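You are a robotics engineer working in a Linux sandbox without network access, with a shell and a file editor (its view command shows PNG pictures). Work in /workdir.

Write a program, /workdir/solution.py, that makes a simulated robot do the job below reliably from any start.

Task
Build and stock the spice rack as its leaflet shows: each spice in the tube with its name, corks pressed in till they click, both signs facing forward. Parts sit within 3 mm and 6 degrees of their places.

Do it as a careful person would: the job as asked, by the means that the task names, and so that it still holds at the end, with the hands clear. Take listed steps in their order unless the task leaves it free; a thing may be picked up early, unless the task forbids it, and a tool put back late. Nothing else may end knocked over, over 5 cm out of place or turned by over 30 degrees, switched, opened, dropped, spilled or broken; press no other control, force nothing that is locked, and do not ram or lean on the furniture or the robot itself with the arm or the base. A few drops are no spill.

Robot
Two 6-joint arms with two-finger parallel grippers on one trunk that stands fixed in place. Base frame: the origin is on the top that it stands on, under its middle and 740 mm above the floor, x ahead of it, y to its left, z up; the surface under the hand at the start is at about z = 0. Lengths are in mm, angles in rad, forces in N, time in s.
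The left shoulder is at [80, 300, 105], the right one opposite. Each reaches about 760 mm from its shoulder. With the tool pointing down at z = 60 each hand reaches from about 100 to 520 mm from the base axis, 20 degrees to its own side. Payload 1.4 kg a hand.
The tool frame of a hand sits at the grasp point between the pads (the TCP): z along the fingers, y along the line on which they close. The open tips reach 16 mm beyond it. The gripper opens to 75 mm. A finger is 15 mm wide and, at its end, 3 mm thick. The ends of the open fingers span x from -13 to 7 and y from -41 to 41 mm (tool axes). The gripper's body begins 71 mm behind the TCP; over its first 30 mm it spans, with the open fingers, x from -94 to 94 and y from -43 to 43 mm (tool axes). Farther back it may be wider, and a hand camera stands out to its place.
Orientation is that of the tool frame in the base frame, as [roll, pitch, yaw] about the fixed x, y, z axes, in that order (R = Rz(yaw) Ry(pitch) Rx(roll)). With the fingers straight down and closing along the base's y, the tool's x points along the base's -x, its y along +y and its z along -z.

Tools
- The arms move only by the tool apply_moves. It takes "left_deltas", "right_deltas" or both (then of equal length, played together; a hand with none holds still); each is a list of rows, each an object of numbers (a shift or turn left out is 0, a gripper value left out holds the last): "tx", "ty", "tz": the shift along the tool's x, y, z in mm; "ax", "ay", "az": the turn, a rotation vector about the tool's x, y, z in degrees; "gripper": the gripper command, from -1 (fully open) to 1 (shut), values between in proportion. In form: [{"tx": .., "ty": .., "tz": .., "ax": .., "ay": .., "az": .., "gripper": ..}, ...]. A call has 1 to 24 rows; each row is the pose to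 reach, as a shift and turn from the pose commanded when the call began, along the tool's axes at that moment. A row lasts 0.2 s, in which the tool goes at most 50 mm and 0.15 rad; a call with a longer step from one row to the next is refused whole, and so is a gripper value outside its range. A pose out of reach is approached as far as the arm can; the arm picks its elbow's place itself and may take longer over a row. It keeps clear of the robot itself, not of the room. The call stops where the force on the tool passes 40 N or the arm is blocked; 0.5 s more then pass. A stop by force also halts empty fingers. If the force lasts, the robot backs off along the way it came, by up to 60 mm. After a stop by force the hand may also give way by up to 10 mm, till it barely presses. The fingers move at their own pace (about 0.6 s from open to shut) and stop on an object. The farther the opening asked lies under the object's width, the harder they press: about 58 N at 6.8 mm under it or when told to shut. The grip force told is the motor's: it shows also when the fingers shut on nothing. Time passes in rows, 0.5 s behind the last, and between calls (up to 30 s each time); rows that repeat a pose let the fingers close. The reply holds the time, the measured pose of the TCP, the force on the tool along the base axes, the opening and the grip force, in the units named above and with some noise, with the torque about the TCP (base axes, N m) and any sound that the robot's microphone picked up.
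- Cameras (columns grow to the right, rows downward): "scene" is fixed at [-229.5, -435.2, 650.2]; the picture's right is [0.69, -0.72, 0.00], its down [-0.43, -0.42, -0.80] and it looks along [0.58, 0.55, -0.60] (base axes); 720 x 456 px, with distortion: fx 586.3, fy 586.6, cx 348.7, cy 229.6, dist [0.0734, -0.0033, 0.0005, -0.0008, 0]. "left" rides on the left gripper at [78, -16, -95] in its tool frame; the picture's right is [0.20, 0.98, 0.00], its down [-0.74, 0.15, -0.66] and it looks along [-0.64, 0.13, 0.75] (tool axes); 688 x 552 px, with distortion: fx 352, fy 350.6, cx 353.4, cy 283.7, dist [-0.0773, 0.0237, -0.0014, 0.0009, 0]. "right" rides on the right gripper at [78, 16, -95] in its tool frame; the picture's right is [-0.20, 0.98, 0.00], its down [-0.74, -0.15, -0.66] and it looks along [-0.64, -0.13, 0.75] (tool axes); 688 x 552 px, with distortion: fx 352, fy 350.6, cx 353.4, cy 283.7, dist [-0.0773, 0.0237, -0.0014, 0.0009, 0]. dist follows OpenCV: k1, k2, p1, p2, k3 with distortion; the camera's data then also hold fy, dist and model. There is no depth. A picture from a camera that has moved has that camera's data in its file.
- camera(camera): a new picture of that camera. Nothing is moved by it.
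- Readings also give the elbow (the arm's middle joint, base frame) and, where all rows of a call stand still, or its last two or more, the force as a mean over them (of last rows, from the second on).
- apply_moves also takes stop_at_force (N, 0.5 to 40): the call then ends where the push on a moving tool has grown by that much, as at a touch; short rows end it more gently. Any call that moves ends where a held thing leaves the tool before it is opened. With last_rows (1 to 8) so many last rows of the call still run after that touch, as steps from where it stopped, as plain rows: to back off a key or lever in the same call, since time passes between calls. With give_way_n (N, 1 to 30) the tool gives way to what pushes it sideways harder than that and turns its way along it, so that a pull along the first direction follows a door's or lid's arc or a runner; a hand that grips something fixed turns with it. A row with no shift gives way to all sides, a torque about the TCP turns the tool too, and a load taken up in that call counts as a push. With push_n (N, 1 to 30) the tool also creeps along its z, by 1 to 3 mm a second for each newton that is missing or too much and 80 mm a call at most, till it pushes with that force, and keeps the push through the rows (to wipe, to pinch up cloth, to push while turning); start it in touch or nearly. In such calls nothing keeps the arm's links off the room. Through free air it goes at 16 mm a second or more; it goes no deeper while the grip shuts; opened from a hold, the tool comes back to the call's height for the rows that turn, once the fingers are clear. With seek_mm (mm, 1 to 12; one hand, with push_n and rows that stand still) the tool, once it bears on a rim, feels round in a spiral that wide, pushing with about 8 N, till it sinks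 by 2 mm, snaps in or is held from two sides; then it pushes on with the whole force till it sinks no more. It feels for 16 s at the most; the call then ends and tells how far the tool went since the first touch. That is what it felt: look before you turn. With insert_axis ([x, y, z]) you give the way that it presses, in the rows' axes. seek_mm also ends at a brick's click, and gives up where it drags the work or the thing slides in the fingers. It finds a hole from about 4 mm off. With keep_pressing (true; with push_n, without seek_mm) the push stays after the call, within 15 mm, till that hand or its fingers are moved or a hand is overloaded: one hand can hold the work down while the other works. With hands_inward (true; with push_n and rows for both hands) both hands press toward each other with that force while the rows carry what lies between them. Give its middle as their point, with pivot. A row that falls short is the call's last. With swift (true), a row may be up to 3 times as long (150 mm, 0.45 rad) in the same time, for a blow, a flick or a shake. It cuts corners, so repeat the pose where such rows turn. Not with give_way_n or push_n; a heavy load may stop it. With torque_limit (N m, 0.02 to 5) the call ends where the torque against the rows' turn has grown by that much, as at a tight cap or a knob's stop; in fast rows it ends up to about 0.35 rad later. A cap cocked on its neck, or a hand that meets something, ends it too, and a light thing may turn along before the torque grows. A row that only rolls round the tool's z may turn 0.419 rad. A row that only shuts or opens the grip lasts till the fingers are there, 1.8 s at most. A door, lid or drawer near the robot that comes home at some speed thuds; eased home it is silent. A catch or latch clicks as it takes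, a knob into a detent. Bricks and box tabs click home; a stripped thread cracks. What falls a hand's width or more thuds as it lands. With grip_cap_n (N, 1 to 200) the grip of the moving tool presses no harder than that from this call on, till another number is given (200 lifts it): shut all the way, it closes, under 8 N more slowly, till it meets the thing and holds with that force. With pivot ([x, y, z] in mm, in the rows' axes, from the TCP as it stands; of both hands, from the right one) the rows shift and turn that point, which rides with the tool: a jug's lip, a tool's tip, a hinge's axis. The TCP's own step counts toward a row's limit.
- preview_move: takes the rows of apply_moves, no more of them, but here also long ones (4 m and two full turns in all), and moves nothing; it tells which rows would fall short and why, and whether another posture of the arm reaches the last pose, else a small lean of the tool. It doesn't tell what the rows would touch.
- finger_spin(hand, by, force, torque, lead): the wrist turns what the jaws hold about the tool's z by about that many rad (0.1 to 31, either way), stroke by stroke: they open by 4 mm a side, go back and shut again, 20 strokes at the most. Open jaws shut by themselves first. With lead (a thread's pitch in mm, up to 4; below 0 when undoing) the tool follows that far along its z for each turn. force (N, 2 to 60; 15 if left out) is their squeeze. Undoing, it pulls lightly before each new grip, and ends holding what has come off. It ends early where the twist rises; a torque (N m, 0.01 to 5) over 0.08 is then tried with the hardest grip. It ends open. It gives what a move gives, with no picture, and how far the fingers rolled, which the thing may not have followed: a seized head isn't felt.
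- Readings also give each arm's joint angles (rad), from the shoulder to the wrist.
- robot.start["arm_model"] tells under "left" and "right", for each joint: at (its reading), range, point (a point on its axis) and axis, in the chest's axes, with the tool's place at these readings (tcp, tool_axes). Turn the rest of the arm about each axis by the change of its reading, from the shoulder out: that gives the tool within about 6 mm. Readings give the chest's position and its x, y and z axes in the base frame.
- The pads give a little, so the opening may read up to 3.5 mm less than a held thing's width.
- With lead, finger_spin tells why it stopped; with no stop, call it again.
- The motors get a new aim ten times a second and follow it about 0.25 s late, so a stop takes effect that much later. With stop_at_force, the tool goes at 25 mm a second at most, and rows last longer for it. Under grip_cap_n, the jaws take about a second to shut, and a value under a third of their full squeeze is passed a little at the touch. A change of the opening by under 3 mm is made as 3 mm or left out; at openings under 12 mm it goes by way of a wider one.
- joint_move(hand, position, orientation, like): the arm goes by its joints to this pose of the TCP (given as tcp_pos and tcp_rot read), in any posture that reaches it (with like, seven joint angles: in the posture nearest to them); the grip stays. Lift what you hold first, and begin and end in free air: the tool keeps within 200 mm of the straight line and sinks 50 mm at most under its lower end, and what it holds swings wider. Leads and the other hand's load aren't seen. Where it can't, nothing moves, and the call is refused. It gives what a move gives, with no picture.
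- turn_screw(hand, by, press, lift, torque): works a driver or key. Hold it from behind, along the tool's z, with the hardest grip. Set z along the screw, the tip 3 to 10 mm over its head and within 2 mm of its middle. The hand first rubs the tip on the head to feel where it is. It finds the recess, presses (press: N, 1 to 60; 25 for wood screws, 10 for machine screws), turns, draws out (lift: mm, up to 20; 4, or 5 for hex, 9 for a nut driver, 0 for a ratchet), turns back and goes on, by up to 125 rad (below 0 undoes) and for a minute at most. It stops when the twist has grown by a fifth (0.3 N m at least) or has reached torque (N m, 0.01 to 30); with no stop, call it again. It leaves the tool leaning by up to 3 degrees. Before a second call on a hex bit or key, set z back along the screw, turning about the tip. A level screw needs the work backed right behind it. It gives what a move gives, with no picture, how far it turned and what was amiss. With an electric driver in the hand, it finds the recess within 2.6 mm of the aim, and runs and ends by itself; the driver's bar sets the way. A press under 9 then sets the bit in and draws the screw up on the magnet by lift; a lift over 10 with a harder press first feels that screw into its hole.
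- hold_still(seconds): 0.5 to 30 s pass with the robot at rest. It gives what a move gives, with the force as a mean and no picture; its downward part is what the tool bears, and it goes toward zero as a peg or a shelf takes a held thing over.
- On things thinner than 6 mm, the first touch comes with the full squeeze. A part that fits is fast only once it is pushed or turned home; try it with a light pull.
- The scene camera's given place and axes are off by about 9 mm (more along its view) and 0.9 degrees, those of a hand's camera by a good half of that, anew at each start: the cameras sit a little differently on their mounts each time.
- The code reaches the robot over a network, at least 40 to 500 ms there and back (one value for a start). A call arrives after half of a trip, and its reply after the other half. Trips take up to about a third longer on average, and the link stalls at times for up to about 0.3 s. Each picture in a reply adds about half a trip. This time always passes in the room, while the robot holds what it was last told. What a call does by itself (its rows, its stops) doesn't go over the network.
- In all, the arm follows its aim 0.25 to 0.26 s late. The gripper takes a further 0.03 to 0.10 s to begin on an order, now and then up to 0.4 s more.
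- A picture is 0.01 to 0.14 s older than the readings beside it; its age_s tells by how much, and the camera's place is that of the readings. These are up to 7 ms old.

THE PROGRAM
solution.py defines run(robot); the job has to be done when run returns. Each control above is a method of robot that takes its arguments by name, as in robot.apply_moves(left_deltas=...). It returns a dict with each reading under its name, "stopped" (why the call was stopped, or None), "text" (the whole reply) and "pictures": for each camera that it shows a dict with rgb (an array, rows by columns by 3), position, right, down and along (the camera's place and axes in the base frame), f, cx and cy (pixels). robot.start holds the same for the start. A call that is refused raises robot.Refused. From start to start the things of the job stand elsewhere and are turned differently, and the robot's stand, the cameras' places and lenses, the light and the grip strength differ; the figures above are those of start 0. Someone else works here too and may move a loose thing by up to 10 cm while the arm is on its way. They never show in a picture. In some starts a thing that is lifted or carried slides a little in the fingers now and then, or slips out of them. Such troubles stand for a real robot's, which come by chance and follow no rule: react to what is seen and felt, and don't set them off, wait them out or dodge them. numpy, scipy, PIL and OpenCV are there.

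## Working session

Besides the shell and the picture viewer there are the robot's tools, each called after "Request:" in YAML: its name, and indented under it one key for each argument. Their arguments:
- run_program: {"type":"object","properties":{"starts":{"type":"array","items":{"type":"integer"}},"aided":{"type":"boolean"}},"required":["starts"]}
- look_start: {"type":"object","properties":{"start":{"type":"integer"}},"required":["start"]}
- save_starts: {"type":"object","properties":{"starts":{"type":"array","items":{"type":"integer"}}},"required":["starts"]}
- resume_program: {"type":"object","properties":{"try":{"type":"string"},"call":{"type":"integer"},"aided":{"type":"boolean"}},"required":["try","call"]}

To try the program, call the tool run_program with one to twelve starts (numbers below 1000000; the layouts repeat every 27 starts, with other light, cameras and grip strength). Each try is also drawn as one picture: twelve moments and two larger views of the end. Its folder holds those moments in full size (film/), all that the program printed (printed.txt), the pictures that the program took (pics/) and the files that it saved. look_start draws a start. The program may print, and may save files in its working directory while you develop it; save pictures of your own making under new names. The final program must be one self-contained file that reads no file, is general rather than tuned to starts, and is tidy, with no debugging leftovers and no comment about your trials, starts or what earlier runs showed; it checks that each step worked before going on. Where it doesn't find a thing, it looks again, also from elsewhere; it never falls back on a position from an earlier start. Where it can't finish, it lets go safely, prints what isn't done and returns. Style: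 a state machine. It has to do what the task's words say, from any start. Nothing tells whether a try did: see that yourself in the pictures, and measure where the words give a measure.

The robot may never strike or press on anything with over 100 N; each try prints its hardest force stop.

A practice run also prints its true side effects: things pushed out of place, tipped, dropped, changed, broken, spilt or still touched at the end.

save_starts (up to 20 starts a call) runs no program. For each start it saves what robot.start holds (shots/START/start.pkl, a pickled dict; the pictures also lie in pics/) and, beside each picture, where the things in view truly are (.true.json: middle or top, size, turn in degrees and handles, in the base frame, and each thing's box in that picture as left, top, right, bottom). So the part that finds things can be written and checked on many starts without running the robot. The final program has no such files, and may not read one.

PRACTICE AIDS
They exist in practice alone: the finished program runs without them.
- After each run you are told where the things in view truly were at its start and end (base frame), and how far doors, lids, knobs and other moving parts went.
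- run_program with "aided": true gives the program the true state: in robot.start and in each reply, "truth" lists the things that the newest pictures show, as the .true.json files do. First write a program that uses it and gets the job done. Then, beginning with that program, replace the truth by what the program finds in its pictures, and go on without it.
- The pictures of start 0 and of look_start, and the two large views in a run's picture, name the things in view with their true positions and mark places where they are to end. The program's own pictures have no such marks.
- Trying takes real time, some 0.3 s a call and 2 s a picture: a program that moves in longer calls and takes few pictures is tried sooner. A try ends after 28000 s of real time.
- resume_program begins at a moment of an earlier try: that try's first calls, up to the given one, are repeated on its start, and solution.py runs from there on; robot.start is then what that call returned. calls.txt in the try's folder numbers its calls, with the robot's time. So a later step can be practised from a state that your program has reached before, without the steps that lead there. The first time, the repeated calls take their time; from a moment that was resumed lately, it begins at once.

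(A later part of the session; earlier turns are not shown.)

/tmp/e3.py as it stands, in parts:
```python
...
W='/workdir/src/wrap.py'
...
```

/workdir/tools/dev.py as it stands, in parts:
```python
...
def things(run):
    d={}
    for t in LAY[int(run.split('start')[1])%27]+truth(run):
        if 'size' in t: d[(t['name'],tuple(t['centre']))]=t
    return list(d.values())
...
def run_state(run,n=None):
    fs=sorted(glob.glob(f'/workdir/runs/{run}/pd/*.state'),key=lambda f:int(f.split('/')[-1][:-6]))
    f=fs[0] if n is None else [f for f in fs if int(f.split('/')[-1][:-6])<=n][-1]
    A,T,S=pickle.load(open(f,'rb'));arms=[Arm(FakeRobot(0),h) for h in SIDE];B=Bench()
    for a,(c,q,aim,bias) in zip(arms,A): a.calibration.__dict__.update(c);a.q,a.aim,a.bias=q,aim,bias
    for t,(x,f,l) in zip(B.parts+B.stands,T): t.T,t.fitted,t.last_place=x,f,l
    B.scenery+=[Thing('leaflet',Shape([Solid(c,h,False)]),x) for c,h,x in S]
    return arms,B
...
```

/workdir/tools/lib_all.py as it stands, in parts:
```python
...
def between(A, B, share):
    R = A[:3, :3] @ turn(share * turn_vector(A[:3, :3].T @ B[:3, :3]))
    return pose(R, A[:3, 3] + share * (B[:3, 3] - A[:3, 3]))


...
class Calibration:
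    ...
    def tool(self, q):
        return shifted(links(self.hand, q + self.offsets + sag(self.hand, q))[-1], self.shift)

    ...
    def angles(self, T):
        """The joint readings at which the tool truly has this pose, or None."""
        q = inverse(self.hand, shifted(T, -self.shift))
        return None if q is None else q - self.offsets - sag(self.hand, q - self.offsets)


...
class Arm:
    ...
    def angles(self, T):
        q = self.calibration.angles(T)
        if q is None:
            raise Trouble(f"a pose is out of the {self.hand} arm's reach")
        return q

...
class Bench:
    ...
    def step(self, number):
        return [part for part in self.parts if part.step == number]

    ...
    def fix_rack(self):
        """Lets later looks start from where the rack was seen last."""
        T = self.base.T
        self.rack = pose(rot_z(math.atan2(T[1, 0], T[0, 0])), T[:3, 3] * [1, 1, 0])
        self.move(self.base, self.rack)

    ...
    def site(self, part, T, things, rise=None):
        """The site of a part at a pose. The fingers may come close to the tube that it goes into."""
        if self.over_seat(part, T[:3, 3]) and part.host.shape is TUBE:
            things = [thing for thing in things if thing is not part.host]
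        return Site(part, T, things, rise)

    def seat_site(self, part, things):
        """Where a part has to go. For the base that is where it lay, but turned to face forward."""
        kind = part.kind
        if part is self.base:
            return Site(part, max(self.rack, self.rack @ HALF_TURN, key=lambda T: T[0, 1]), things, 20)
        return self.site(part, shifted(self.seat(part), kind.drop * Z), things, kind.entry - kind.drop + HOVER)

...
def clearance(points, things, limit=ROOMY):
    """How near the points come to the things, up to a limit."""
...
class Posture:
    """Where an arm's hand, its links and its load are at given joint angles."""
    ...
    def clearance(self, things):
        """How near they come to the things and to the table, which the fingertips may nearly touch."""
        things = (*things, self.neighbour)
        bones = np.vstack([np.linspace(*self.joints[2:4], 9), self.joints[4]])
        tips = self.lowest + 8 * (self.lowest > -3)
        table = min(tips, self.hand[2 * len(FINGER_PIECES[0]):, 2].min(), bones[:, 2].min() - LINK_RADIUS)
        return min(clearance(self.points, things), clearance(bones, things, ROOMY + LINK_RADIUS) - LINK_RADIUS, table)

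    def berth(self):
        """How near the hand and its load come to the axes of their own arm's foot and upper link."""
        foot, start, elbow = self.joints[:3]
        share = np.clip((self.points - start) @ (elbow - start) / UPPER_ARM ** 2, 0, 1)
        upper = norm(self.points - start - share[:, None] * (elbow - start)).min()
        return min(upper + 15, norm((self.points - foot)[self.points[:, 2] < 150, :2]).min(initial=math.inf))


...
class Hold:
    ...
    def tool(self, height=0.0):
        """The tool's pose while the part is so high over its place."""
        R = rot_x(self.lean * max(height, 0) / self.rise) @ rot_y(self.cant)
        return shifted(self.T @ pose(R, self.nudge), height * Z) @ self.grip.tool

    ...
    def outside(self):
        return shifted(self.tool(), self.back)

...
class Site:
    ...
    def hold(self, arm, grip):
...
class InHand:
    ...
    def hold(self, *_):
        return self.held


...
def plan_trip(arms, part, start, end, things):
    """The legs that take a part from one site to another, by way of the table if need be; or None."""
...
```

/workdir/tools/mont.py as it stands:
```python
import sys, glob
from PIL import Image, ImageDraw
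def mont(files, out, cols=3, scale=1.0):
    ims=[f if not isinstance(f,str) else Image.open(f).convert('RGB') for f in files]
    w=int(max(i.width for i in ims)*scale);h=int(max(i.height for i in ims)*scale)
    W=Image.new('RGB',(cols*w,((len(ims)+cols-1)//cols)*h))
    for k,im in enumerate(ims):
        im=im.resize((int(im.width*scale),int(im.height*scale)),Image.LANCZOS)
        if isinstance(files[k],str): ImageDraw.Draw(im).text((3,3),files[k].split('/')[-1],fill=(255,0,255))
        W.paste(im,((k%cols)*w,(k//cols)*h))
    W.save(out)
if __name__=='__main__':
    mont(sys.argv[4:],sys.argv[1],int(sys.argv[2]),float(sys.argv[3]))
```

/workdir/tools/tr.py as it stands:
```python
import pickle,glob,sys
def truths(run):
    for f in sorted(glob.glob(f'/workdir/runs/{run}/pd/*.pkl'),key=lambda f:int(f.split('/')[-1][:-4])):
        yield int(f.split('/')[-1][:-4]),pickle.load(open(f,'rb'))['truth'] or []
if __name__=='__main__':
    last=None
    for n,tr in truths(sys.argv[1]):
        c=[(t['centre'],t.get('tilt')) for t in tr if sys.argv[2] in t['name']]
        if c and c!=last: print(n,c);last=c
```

View /workdir/view/a.png

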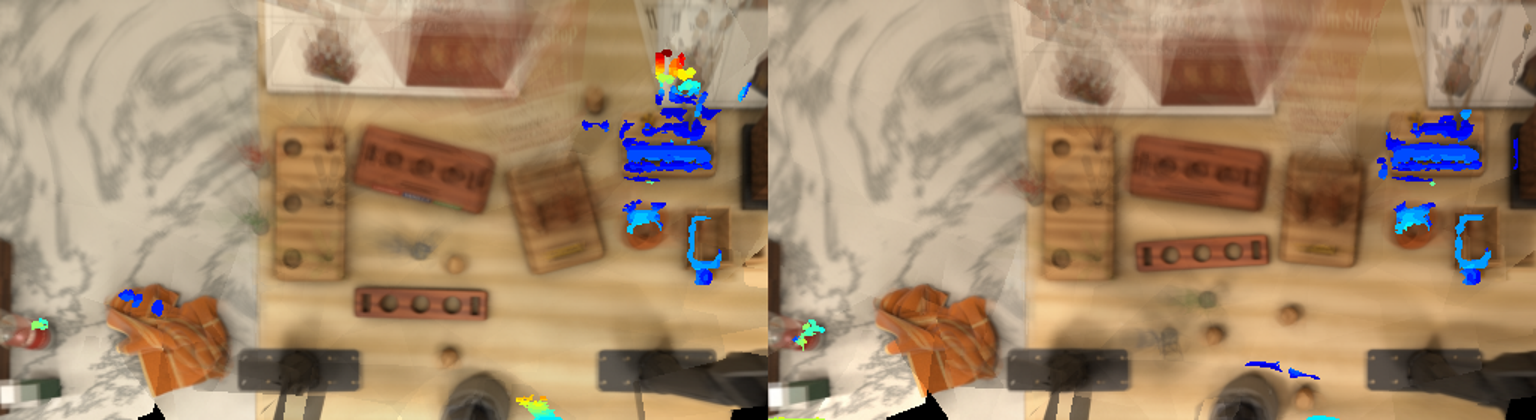

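```bash
cd /workdir && sed -n 1,12p runs/019_start28/trace.txt | cut -c1-150; python tools/tr.py 019_start28 header | head -4;  python tools/tr.py 019_start28 "card stand" | head -4; tools/py - <<'E'
from dev import *
arms,B=run_state('019_start28',72);B.fix_rack()
p=B.step(2)[0];th=B.things(p)
legs=plan_trip(arms,p,B.site(p,p.T,th),B.seat_site(p,th),th);h=legs[0].pick
for T in (h.outside(),between(h.outside(),h.tool(),.5),h.tool(),h.tool(h.rise)):
    P=Posture(h.arm,h.arm.angles(T),h.grip.opening);print(np.degrees(P.q),P.berth(),[(t.name,round(P.clearance([t]),1)) for t in th if P.clearance([t])<P.clearance([])-0.1])
print(h.back)
for a in arms: print(a.hand,[round(B.site(p,p.T,th).hold(a,g).cost,1) for g in p.kind.grips[:8]],[round(B.seat_site(p,th).hold(a,g).cost,1) for g in p.kind.grips[:8]])
Image.open('/workdir/runs/019_start28/mk/075.jpg').save('/workdir/view/a.png')
E
```

```text
WAKE #0 t0 r0 
SURVEY #20 t27 r12 
   sightings top rail 79@165,107,0(-44,-83)
   sightings header sign 72@439,-22,4(-7,-20)
   sightings left upright 79@361,-8,6(-57,-112) 76@373,-63,6(-49,-105)
   sightings price sign 78@301,-50,5(-26,-76)
   sightings cinnamon 81@248,350,4(-9,-79) 72@429,349,4(-56,-104) 63@339,350,4(-37,-78)
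   sightings red tube 72@138,401,1(-65,-103) 70@383,464,0(11,40) 70@294,204,0(10,-46)
   sightings cork of the red tube 73@180,-37,0(-29,-71) 68@231,-94,0(-31,-81) 62@148,-172,0(-28,-75)
   plan left upright l7(4.6,0.2) cpu50
REACH #72 t138 r274 left upright [362.   -9.    6.5]
   pic 75
26 [([438.0, -22.0, 90.0], 1)]
75 [([439.0, -23.0, 90.0], 1)]
86 [([441.0, -26.0, 90.0], 1)]
127 [([441.0, -25.0, 90.0], 1)]
42 [([371.0, -37.0, 20.0], 0)]
86 [([373.0, -39.0, 20.0], 0)]
127 [([373.0, -38.0, 20.0], 0)]
497 [([372.0, -39.0, 20.0], 0)]
[-46.94  35.64  60.13  75.76  -8.53 -58.72] 242.63780360934007 [('header sign', np.float64(10.1))]
[-46.59  35.53  65.96  70.    -8.51 -58.37] 250.65856371859817 [('header sign', np.float64(3.8))]
[-46.25  36.06  70.74  64.65  -8.48 -58.02] 258.1512267389099 [('right upright', np.float64(21.4)), ('header sign', np.float64(3.2)), ('card stand', np.float64(21.9))]
[-46.25  35.92  66.42  69.11  -8.48 -58.02] 251.94363536835124 [('header sign', np.float64(5.0))]
[-5.94 -1.37 49.63]
left [np.float64(7.3), np.float64(4.6), inf, np.float64(1.4), np.float64(0.6), np.float64(0.6), np.float64(0.7), np.float64(1.4)] [np.float64(0.2), np.float64(0.2), np.float64(1.3), inf, inf, inf, inf, inf]
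right [inf, np.float64(4.5), inf, np.float64(1.2), np.float64(0.4), np.float64(0.4), np.float64(0.4), np.float64(0.4)] [inf, inf, inf, inf, inf, inf, inf, inf]
```

View /workdir/view/a.png

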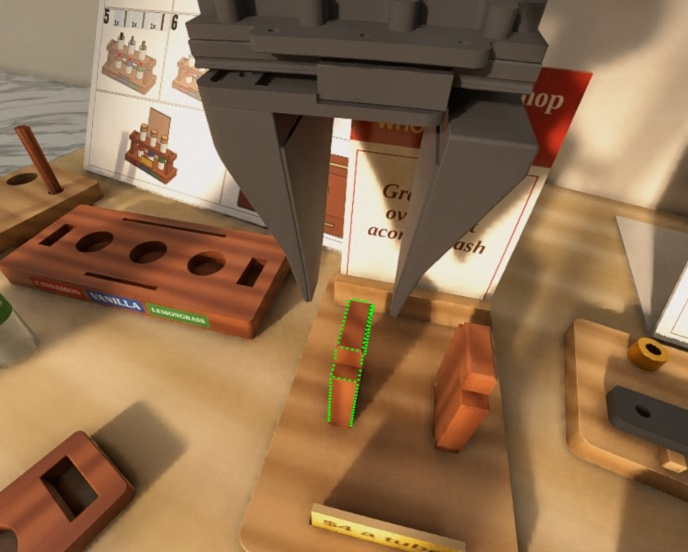

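```bash
cd /workdir && grep -h "^SET_DOWN" runs/01[3-9]*/trace.txt | awk '{print $5,$6,$7}' | sort | uniq -c; for s in 45 47; do echo == $s; awk '/plan header/{f=1} f' runs/019_start$s/trace.txt | grep -v "pic \|locate_rack\|^RECOVER\|look_at_grip" | cut -c1-120; python tools/tr.py 019_start$s header | tail -n 12 | tr -d '\n' | sed 's/\.0//g' | cut -c1-700; echo; done
```

```text
      1 header sign 
      1 price sign 
     11 rack base 
== 45
   plan header sign l0(3.2,4.2) cpu92
REACH #512 t1565 r999 header sign [445.9 153.7   4.4]
    spot         sup 0.47 n  41 [ 0.7 -0.7 -0.2  0.  -0.  -0.4] w2.5
GRASP #515 t1576 r1003 header sign
    spot         sup 0.31 n  79 [-0.2 -0.9 -1.   0.   0.3  0.1] w1.5
  TROUBLE the header sign isn't where it was
SEARCH #522 t1596 r1009 header sign
   follow lag [ 0.1 -0.4 -0.8 -2.9 -1.1 -0. ]
   sightings header sign 
SEARCH #537 t1631 r1030 header sign
   sightings header sign 55@386,165,6(-22,-59)
   plan header sign l0(2.7,3.5) cpu108
REACH #553 t1671 r1052 header sign [387.  166.    6.3]
    spot         sup 0.43 n  46 [-11.7   1.2  -0.2   0.   -0.1  -2.4] w12
  TROUBLE the header sign has been moved
   plan header sign l0(2.0,4.1) cpu109
REACH #557 t1683 r1058 header sign [375.5 167.2   6.1]
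    spot         sup 0.88 n  53 [-3.9 -7.2 -2.8  0.1  0.6  3.4] w2.5
  TROUBLE the header sign has been moved
   plan header sign l0(2.3,3.5) cpu111
REACH #561 t1693 r1063 header sign [370.6 160.1   3.3]
    spot         sup 0.81 n 121 [ 0.7 -1.5  2.7  0.2 -0.1 -0.4] w2.5
GRASP #565 t1704 r1066 header sign
    spot         sup 0.80 n  91 [ 0.7  0.3  0.1 -0.1 -0.   0.3] w1.5
   gap 2.3
CARRY #574 t1724 r1073 header sign
AIM #575 t1729 r1076 header sign 0
   sink 10.0 True [-0.2  1.8  9.2  3.4 -0.   0.1] [-2.  0.]
   sink 6.0 True [0.  1.3 6.9 0.4 0.  0. ] [0.5 0. ]
   sink -2 True [-0.1 -1.1 -0.4  0.1 -0.1 -0.1] [0.5 0. ]
   pressed [-0.4 -0.1  0.5  0.3  0.   0.4]
BALANCE #589 t1790 r1116 header sign
   balanced [-0.   0.6  1.  -0.  -1.  -0.1]
    lean         sup 0.72 n  65 [-0.6 -0.1  0.   3.4 -0.2  0. ] w1
   lean 3.52
   gap 2.3
   balanced [-0.5 -0.2  1.2  0.1 -0.5 -0.1]
    lean         sup 0.81 n  66 [-0.7  0.1  0.   2.2 -0.1 -0.1] w1
   lean 2.22
   gap 2.3
   balanced [-0.6  0.3  1.6  0.  -0.   0. ]
    lean         sup 0.84 n  63 [-0.9  0.1 -0.1  0.4 -0.3  0.2] w1
   lean 0.46
RELEASE #605 t1817 r1144 header sign
CHECK #607 t1822 r1146 header sign
    judge:header sign sup 0.86 n  42 [ 0.1 -0.6  0.4  0.3 -0.4  0. ] w1
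INSPECT #608 t1822 r1147 header sign
    judge:left upright sup 0.74 n  32 [-0.   0.  -0.  -0.6 -0.3  0. ] w1
    judge:right upright sup 0.87 n  27 [ 0.1 -0.3 -0.6 -0.9 -0.3  0. ] w1
    judge:top rail sup 0.73 n 225 [ 0.  -0.2  0.2 -0.3 -0.   0. ] w1
    judge:red tube sup 0.90 n  56 [ 0.6 -0.6 -0.  -0.5 -0.3  0. ] w1
    judge:blue tube sup 0.89 n  61 [ 0.3 -1.   0.4 -0.6 -0.5  0. ] w1
    judge:green tube sup 0.76 n  54 [ 0.3 -0.7 -0.2 -0.7 -0.4  0. ] w1
    judge:cinnamon sup 0.74 n  29 [ 1.2 -0.3  0.3 -1.5  0.2  0. ] w3
    judge:vanilla sup 0.72 n  26 [ 1.8 -1.4  0.3 -0.3 -0.4  0. ] w3
    judge:lemongrass sup 0.62 n  32 [ 0.6 -0.1  0.1 -0.8 -0.1  0. ] w3
    judge:cork of the red tube sup 0.71 n 146 [ 0.3  0.4  0.1 -1.7  0.3  0. ] w1
    judge:cork of the blue tube sup 0.78 n 144 [ 0.4  0.6 -0.3 -1.9  0.5  0. ] w1
    judge:cork of the green tube sup 0.70 n 144 [ 0.   0.6  0.1 -1.3 -0.7  0. ] w1
    judge:price sign sup 0.91 n  29 [-0.1  0.2  0.7 -0.7  0.1  0. ] w1
    judge:header sign sup 0.65 n  40 [-0.4  0.2 -0.   0.5 -0.2  0. ] w1
    judge:left upright sup 0.83 n  40 [ 0.   0.  -0.  -0.1  0.   0. ] w1
    judge:right upright sup 0.90 n  35 [ 0.1 -0.1  0.1 -0.7 -0.1  0. ] w1
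    judge:top rail sup 0.71 n 232 [ 0.3 -0.3  0.1  0.1 -0.1  0. ] w1
    judge:red tube sup 0.84 n  54 [ 0.8 -0.8 -0.  -0.3 -0.5  0. ] w1
    judge:blue tube sup 0.77 n  61 [ 0.3 -0.4  0.1 -0.1 -0.3  0. ] w1
    judge:green tube sup 0.68 n  59 [ 0.2 -0.4  0.   0.2 -0.1  0. ] w1
    judge:cinnamon sup 0.77 n  36 [ 1.1 -0.7  0.1 -0.7 -0.   0. ] w3
    judge:vanilla sup 0.66 n  49 [ 3.  -0.6  1.  -1.7  1.3  0. ] w3
    judge:lemongrass sup 0.70 n  41 [-0.2 -0.7 -0.5  0.2 -0.9  0. ] w3
    judge:cork of the red tube sup 0.81 n  61 [-0.2  0.3  0.7 -0.6  0.   0. ] w1
    judge:cork of the blue tube sup 0.75 n 120 [ 0.1  0.3  0.4 -0.8  0.5  0. ] w1
    judge:cork of the green tube sup 0.71 n 144 [ 0.   0.5  0.1 -0.7  0.3  0. ] w1
    judge:price sign sup 0.65 n  72 [ 0.2 -0.2  0.9 -0.4 -0.2  0. ] w1
    judge:header sign sup 0.69 n  30 [ 0.  -0.  -0.6 -0.3 -0.2  0. ] w1
    judge:left upright sup 0.60 n  30 [ 0.  -0.   0.  -0.3  0.   0. ] w1
    judge:right upright sup 0.76 n  43 [-0.2 -0.1  0.  -0.5 -0.1  0. ] w1
    judge:top rail sup 0.68 n 214 [ 0.1 -0.1  0.1 -0.1  0.   0. ] w1
    judge:red tube sup 0.70 n  46 [-0.2 -0.6  0.2 -0.1  0.1  0. ] w1
    judge:blue tube sup 0.75 n  46 [-0.  -0.2 -0.4 -0.6  0.3  0. ] w1
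    judge:green tube sup 0.66 n  44 [ 0.1  0.1 -0.   0.6  0.   0. ] w1
    judge:cinnamon sup 0.52 n  34 [ 0.3  1.   0.1 -0.4  0.2  0. ] w3
    judge:vanilla sup 0.70 n  58 [-0.3 -0.6  0.3 -1.   0.2  0. ] w3
    judge:lemongrass sup 0.80 n  29 [-0.  -0.1 -0.  -0.5 -0.8  0. ] w3
    judge:cork of the red tube sup 0.60 n 122 [-0.   0.3  0.2 -1.8 -0.6  0. ] w1
    judge:cork of the blue tube sup 0.75 n 122 [ 0.   0.4  0.4 -1.2  0.   0. ] w1
    judge:cork of the green tube sup 0.73 n 141 [ 0.2  0.5  0.4 -1.1 -0.3  0. ] w1
    judge:price sign sup 0.62 n  72 [-0.1 -0.2  0.9 -0.8  0.   0. ] w1
    judge:header sign sup 0.88 n  97 [-0.2 -0.2  0.3  0.1 -0.1  0. ] w1
END t1851 r1163 cpu117 mem335 calls618
528 [([394, 134, 99], 13)]530 [([395, 154, 90], 1)]532 [([385, 165, 90], 1)]534 [([386, 164, 90], 1)]551 [([372, 156, 90], 1)]574 [([372, 156, 114], 1)]576 [([426, 357, 111], 1)]580 [([426, 357, 113], 4)]589 [([427, 359, 95], 1)]593 [([422, 360, 95], 4)]599 [([423, 361, 95], 3)]605 [([426, 361, 95], 1)]

== 47
   plan header sign l30(1.6,3.9) cpu101
REACH #507 t1527 r984 header sign [433.7  66.6   5.2]
    spot         sup 0.76 n  94 [ 2.2 10.6 -0.5  0.6  0.2 -0.9] w5
  TROUBLE the header sign has been moved
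   plan header sign l30(2.1,3.9) cpu104
REACH #510 t1538 r990 header sign [435.5  78.1   4.7]
    spot         sup 0.82 n  93 [ 0.9  2.8 -0.1 -0.5  0.3  0.8] w2.5
GRASP #513 t1542 r991 header sign
    spot         sup 0.76 n  92 [ -2.7 -10.1  -0.1   0.    0.9   0.4] w4
  TROUBLE the header sign has been moved
   plan header sign l30(2.0,3.9) cpu105
REACH #520 t1561 r999 header sign [431.9  70.1   4.6]
    spot         sup 0.86 n  91 [ 1.2  8.8  1.  -0.2 -0.1 -0. ] w5
GRASP #523 t1565 r1001 header sign
    spot         sup 0.80 n  93 [-0.9 -8.5 -0.8  0.1  0.2  0. ] w4
   gap 2.0
CARRY #534 t1595 r1011 header sign
AIM #535 t1599 r1014 header sign 0
   sink 10.0 True [ 0.1  1.7 11.1  3.5 -0.1 -0.1] [-2.  0.]
   sink 6.0 True [-0.4  1.4  4.6  0.6  0.  -0.2] [0.5 0. ]
   sink -2 True [ 0.5  0.1 -0.5  0.1 -0.1  0.2] [0.5 0. ]
   pressed [ 1.4 -0.4  0.8  0.  -0.1 -0. ]
BALANCE #548 t1654 r1047 header sign
   balanced [ 0.8  0.6  1.5  0.1 -0.8 -0. ]
    lean         sup 0.88 n  52 [-0.2 -0.1  0.   3.5 -0.1 -0.1] w1
   lean 3.53
   gap 2.0
   balanced [ 0.7  0.1  1.8 -0.1 -0.7 -0.1]
    lean         sup 0.89 n  52 [-0.4 -0.1  0.   3.3 -0.1 -0.2] w1
   lean 3.36
   gap 2.0
   balanced [ 0.8 -0.4  1.7  0.  -0.1  0. ]
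    lean         sup 0.90 n  52 [-0.4 -0.2  0.   2.8 -0.1 -0.1] w1
   lean 2.76
   gap 2.0
   balanced [ 0.8  0.   2.4 -0.1  0.1  0. ]
    lean         sup 0.89 n  51 [-0.9 -0.3 -0.   2.5 -0.1 -0.2] w1
   lean 2.49
   gap 2.0
   balanced [ 0.9 -0.5  2.2 -0.   0.5 -0.1]
    lean         sup 0.89 n  49 [-0.7 -0.3 -0.   1.7 -0.  -0.1] w1
   lean 1.65
RELEASE #576 t1701 r1082 header sign
CHECK #578 t1706 r1083 header sign
    judge:header sign sup 0.00 n   0 [-0.1  0.4 -0.8 -2.1  1.1  0. ] w1
    judge:header sign sup 0.00 n   0 [-0.1  0.4 -0.8 -2.1  1.1  0. ] w1
INSPECT #579 t1706 r1086 header sign
    judge:left upright sup 0.74 n  83 [ 0.2  0.3  1.6 -0.8  0.4  0. ] w1
    judge:right upright sup 0.85 n  30 [ 0.2 -0.3  0.  -0.5 -0.1  0. ] w1
    judge:top rail sup 0.60 n 222 [ 0.2 -0.2 -0.1 -0.8  0.1  0. ] w1
    judge:red tube sup 0.89 n  48 [ 0.7 -0.6  0.8 -0.3 -0.3  0. ] w1
    judge:blue tube sup 0.75 n  60 [ 0.2 -0.5  0.5 -0.   0.2  0. ] w1
    judge:green tube sup 0.60 n  53 [ 0.3 -0.4 -0.1 -0.5 -0.   0. ] w1
    judge:cinnamon sup 0.72 n  29 [ 1.8 -0.9  0.2 -1.   0.3  0. ] w3
    judge:vanilla sup 0.59 n  33 [ 1.8  0.9  0.8 -1.2  1.6  0. ] w3
    judge:lemongrass sup 0.49 n  30 [-2.   3.5  0.2 -2.9 -1.3  0. ] w3
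    judge:cork of the red tube sup 0.71 n  35 [-0.   0.2  1.1 -0.   0.2  0. ] w1
    judge:cork of the blue tube sup 0.67 n  87 [-0.   0.4  0.5 -0.3  0.2  0. ] w1
    judge:cork of the green tube sup 0.56 n 123 [ 0.   0.4  0.3 -0.8  0.5  0. ] w1
    judge:price sign sup 0.54 n  72 [ 0.3  0.1  1.9 -1.5  0.1  0. ] w1
    judge:header sign sup 0.00 n   1 [0. 0. 0. 0. 0. 0.] w1
    judge:left upright sup 0.66 n  59 [ 0.3  0.1  1.  -0.4  0.3  0. ] w1
    judge:right upright sup 0.71 n  30 [ 0.  -0.1  0.  -0.3 -0.   0. ] w1
    judge:top rail sup 0.64 n 221 [ 0.1 -0.3 -0.  -0.9  0.2  0. ] w1
    judge:red tube sup 0.80 n  47 [ 0.3 -0.5  0.2 -1.1 -0.3  0. ] w1
    judge:blue tube sup 0.67 n  50 [ 0.1 -0.1  0.5  0.6  0.2  0. ] w1
    judge:green tube sup 0.68 n  43 [ 0.3 -0.7  0.3  0.2  0.   0. ] w1
    judge:cinnamon sup 0.76 n  29 [ 0.5 -0.6  0.1 -0.2  0.5  0. ] w3
    judge:vanilla sup 0.58 n  57 [ 0.8 -0.8  0.5 -0.5  1.   0. ] w3
    judge:lemongrass sup 0.52 n  35 [-0.2  0.9  0.1 -1.1 -0.1  0. ] w3
    judge:cork of the red tube sup 0.70 n 143 [ 0.1  0.2  0.8 -1.   0.1  0. ] w1
    judge:cork of the blue tube sup 0.70 n 131 [ 0.2 -0.1  0.5 -0.4  0.2  0. ] w1
    judge:cork of the green tube sup 0.64 n 123 [-0.2  0.6  0.1 -0.5  0.4  0. ] w1
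    judge:price sign sup 0.45 n  72 [-0.1  0.3  0.8 -1.1  0.1  0. ] w1
    judge:header sign sup 0.70 n  79 [ 0.1 -0.1 -0.9  1.7  0.5  0. ] w1
    judge:left upright sup 0.55 n  43 [-0.   0.   0.1 -0.2  0.   0. ] w1
    judge:right upright sup 0.76 n  26 [-0.1 -0.  -0.  -0.6 -0.1  0. ] w1
    judge:top rail sup 0.63 n 220 [-0.1 -0.2 -0.1 -0.8 -0.1  0. ] w1
    judge:red tube sup 0.71 n  43 [-0.  -0.1  0.3 -0.1 -0.   0. ] w1
    judge:blue tube sup 0.77 n  45 [-0.  -0.1  0.1 -0.4  0.1  0. ] w1
    judge:green tube sup 0.70 n  40 [-0.1 -0.1 -0.3 -0.8  0.2  0. ] w1
    judge:cinnamon sup 0.61 n  34 [ 0.2  0.  -0.3  0.5  0.2  0. ] w3
    judge:vanilla sup 0.65 n  58 [-1.3 -0.9  0.8 -0.4 -0.6  0. ] w3
    judge:lemongrass sup 0.52 n  29 [-0.4 -0.8 -0.1  0.1 -0.8  0. ] w3
    judge:cork of the red tube sup 0.52 n 120 [0.  0.1 0.9 0.8 0.7 0. ] w1
    judge:cork of the blue tube sup 0.68 n 123 [-0.   0.3  0.1 -0.7 -0.1  0. ] w1
    judge:cork of the green tube sup 0.71 n 142 [-0.1  0.1  0.1 -0.5 -0.4  0. ] w1
    judge:price sign sup 0.50 n  59 [-0.2  0.   2.5 -1.1 -0.2  0. ] w1
    judge:header sign sup 0.82 n  97 [-0.2 -0.1 -0.8  1.9 -0.3  0. ] w1
  TROUBLE the header sign isn't in its place
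   plan header sign l9(6.1,3.3) cpu124
REACH #587 t1729 r1109 header sign [410.  283.   11.4]
    spot         sup 0.86 n  52 [-1.5  1.2 -0.4 -0.  -0.1  0.1] w2.5
GRASP #592 t1754 r1118 header sign
    spot         sup 0.59 n  94 [ 0.2  0.6 -0.5  0.  -0.3 -0.1] w1.5
   gap 2.0
CARRY #602 t1779 r1132 header sign
AIM #603 t1781 r1133 header sign 0
   sink 10.0 True [-0.3 -1.  10.  -3.3 -0.3 -0.2] [2. 0.]
   sink 6.0 True [-0.5  0.6  7.2 -0.3  0.1 -0.2] [-0.5  0. ]
   sink -2 True [-0.5  0.4  0.7 -0.  -0.1 -0.1] [-0.5  0. ]
   pressed [-0.4  1.1  1.3  0.3 -0.5  0.1]
BALANCE #618 t1847 r1188 header sign
   balanced [-1.   1.   2.  -0.  -0.7 -0.1]
    lean         sup 0.69 n  51 [-0.3  0.1 -0.1  2.1 -0.1 -0.1] w1
   lean 2.14
   gap 2.0
   balanced [-0.8  0.8  1.9  0.1 -0.6 -0.2]
    lean         sup 0.70 n  49 [-0.2  0.1 -0.   1.5 -0.  -0.1] w1
   lean 1.45
   gap 2.0
   balanced [-1.2  0.8  2.6 -0.  -0.2  0.2]
    lean         sup 0.73 n  55 [-0.4  0.2 -0.2  2.3 -0.2 -0.2] w1
   lean 2.32
   gap 2.0
   balanced [-1.3  1.   2.6 -0.   0.1 -0.1]
    lean         sup 0.67 n  48 [-0.1 -0.1 -0.1  0.4 -0.1  0. ] w1
   lean 0.4
RELEASE #640 t1884 r1225 header sign
CHECK #642 t1889 r1227 header sign
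    judge:header sign sup 0.52 n  53 [-0.3 -0.6 -2.3  0.8 -1.8  0. ] w1
    judge:header sign sup 0.42 n  53 [-0.2 -0.2 -1.3  1.  -1.1  0. ] w1
INSPECT #643 t1889 r1229 header sign
    judge:left upright sup 0.70 n  42 [ 0.1 -0.   0.2 -0.3 -0.   0. ] w1
    judge:right upright sup 0.85 n  30 [ 0.2 -0.4  0.  -0.6 -0.1  0. ] w1
    judge:top rail sup 0.61 n 218 [ 0.2 -0.4 -0.  -0.7 -0.1  0. ] w1
    judge:red tube sup 0.84 n  49 [ 0.7 -0.7  0.7 -0.1 -0.5  0. ] w1
    judge:blue tube sup 0.75 n  60 [ 0.3 -0.7  0.3 -0.4  0.3  0. ] w1
    judge:green tube sup 0.54 n  50 [ 0.2 -0.3 -0.  -0.4 -0.1  0. ] w1
    judge:cinnamon sup 0.73 n  26 [ 2.1 -0.6  0.3 -1.3  0.5  0. ] w3
    judge:vanilla sup 0.73 n  26 [-0.6 -1.5 -0.3  0.3 -0.6  0. ] w3
    judge:lemongrass sup 0.44 n  37 [-3.8  1.9 -1.  -1.2 -5.   0. ] w3
    judge:cork of the red tube sup 0.67 n  52 [0.  0.2 1.3 0.2 0.3 0. ] w1
    judge:cork of the blue tube sup 0.61 n  99 [ 0.   0.4  0.6 -0.4  0.5  0. ] w1
    judge:cork of the green tube sup 0.62 n 145 [ 0.5  0.1  0.1 -2.2  0.9  0. ] w1
    judge:price sign sup 0.69 n  72 [-0.1  0.2  1.2 -1.5 -0.3  0. ] w1
    judge:header sign sup 0.76 n   4 [ 0.   0.  -0.  -0.4  0.   0. ] w1
    judge:left upright sup 0.71 n  49 [ 0.2  0.1  0.4  0.4 -0.3  0. ] w1
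    judge:right upright sup 0.79 n  30 [ 0.1 -0.2  0.  -0.5 -0.1  0. ] w1
    judge:top rail sup 0.64 n 224 [-0.1 -0.3  0.1 -0.6  0.1  0. ] w1
    judge:red tube sup 0.87 n  54 [ 0.5 -0.7  1.2 -0.1 -0.5  0. ] w1
    judge:blue tube sup 0.84 n  52 [ 0.2 -0.5  1.   0.1 -0.5  0. ] w1
    judge:green tube sup 0.51 n  51 [ 0.3 -0.5  0.1 -0.8 -0.3  0. ] w1
    judge:cinnamon sup 0.67 n  31 [ 1.6 -1.   0.2 -0.4  0.   0. ] w3
    judge:vanilla sup 0.55 n  38 [ 1.4  0.8  0.7 -0.6  1.4  0. ] w3
    judge:lemongrass sup 0.49 n  33 [ 1.9 -2.4  0.1 -0.3  0.3  0. ] w3
    judge:cork of the red tube sup 0.72 n 145 [ 0.5  0.4  0.5 -0.8  0.3  0. ] w1
    judge:cork of the blue tube sup 0.64 n 143 [ 0.5  0.3  0.1 -1.1  0.5  0. ] w1
    judge:cork of the green tube sup 0.61 n 142 [ 0.4  0.3 -0.  -1.2  1.1  0. ] w1
    judge:price sign sup 0.87 n  72 [-0.3  0.4  0.7 -2.  -0.3  0. ] w1
    judge:header sign sup 0.62 n  46 [-0.2  0.1 -0.1  0.3 -0.1  0. ] w1
    judge:left upright sup 0.54 n  30 [-0.  -0.1  0.  -0.1  0.   0. ] w1
    judge:right upright sup 0.78 n  23 [-0.2  0.  -0.  -0.9 -0.1  0. ] w1
    judge:top rail sup 0.65 n 217 [ 0.1 -0.   0.1  0.1 -0.   0. ] w1
    judge:red tube sup 0.68 n  42 [-0.1 -0.2  0.3  0.   0.   0. ] w1
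    judge:blue tube sup 0.72 n  45 [ 0.   0.   0.  -0.4  0.1  0. ] w1
    judge:green tube sup 0.68 n  46 [ 0.  -0.1 -0.3 -0.9  0.1  0. ] w1
    judge:cinnamon sup 0.52 n  37 [ 0.1 -0.1 -0.1  0.5  0.   0. ] w3
    judge:vanilla sup 0.60 n  58 [-2.3 -0.5  1.2 -0.3 -0.4  0. ] w3
    judge:lemongrass sup 0.49 n  30 [-0.7  1.3  1.2 -1.8 -0.5  0. ] w3
    judge:cork of the red tube sup 0.48 n 120 [ 0.1  0.3  0.4 -0.8  0.2  0. ] w1
    judge:cork of the blue tube sup 0.67 n 123 [-0.   0.3  0.2 -0.4  0.1  0. ] w1
    judge:cork of the green tube sup 0.72 n 142 [-0.1  0.1  0.  -0.9 -0.2  0. ] w1
    judge:price sign sup 0.51 n  57 [-0.1  0.   2.4 -1.1 -0.   0. ] w1
    judge:header sign sup 0.83 n  97 [-0.2 -0.2 -0.5  0.5 -0.1  0. ] w1
END t1917 r1245 cpu132 mem338 calls651
564 [([407, 280, 95], 4)]570 [([407, 281, 95], 3)]576 [([408, 281, 95], 2)]579 [([408, 280, 95], 3)]602 [([407, 280, 115], 3)]604 [([410, 281, 116], 1)]608 [([411, 284, 111], 4)]618 [([410, 281, 95], 1)]622 [([408, 282, 95], 3)]628 [([409, 281, 95], 2)]634 [([408, 282, 95], 3)]640 [([410, 282, 95], 1)]
```

```bash
cd /workdir && cat > tools/mk.py <<'E'
import sys
from PIL import Image
fs=[f'/workdir/runs/{a.split(":")[0]}/mk/{int(n):03d}.jpg' for a in sys.argv[1:] for n in a.split(':')[1].split(',')]
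c=min(len(fs),3) if len(fs)!=4 else 2;r=-(-len(fs)//c);W=Image.new('RGB',(688*c,552*r))
for k,f in enumerate(fs): W.paste(Image.open(f),(688*(k%c),552*(k//c)))
s=min(1,1380/W.width,830/W.height);W.resize((int(W.width*s),int(W.height*s)),Image.LANCZOS).save('/workdir/view/a.png')
E
ls runs/019_start45/mk | grep "^5[12]"; ls runs/019_start47/mk | grep "^5[12]"; python tools/mk.py 019_start45:515,521 019_start47:510,519
```

```text
512.jpg
515.jpg
520.jpg
510.jpg
513.jpg
518.jpg
523.jpg
527.jpgTraceback (most recent call last):
  File "/workdir/tools/mk.py", line 5, in <module>
    for k,f in enumerate(fs): W.paste(Image.open(f),(688*(k%c),552*(k//c)))
                                      ~~~~~~~~~~^^^
    fp = builtins.open(filename, "rb")
FileNotFoundError: [Errno 2] No such file or directory: '/workdir/runs/019_start45/mk/521.jpg'
```

```bash
cd /workdir && wc -l lib/*.py src/wrap.py
```

```text
   220 lib/10_geometry.py
    53 lib/20_hand.py
   145 lib/30_shapes.py
   214 lib/40_vision.py
   194 lib/50_calibrate.py
   196 lib/60_parts.py
   181 lib/65_find.py
   189 lib/70_arm.py
   278 lib/75_bench.py
   389 lib/80_plan.py
   536 lib/90_job.py
   100 src/wrap.py
  2695 total
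```

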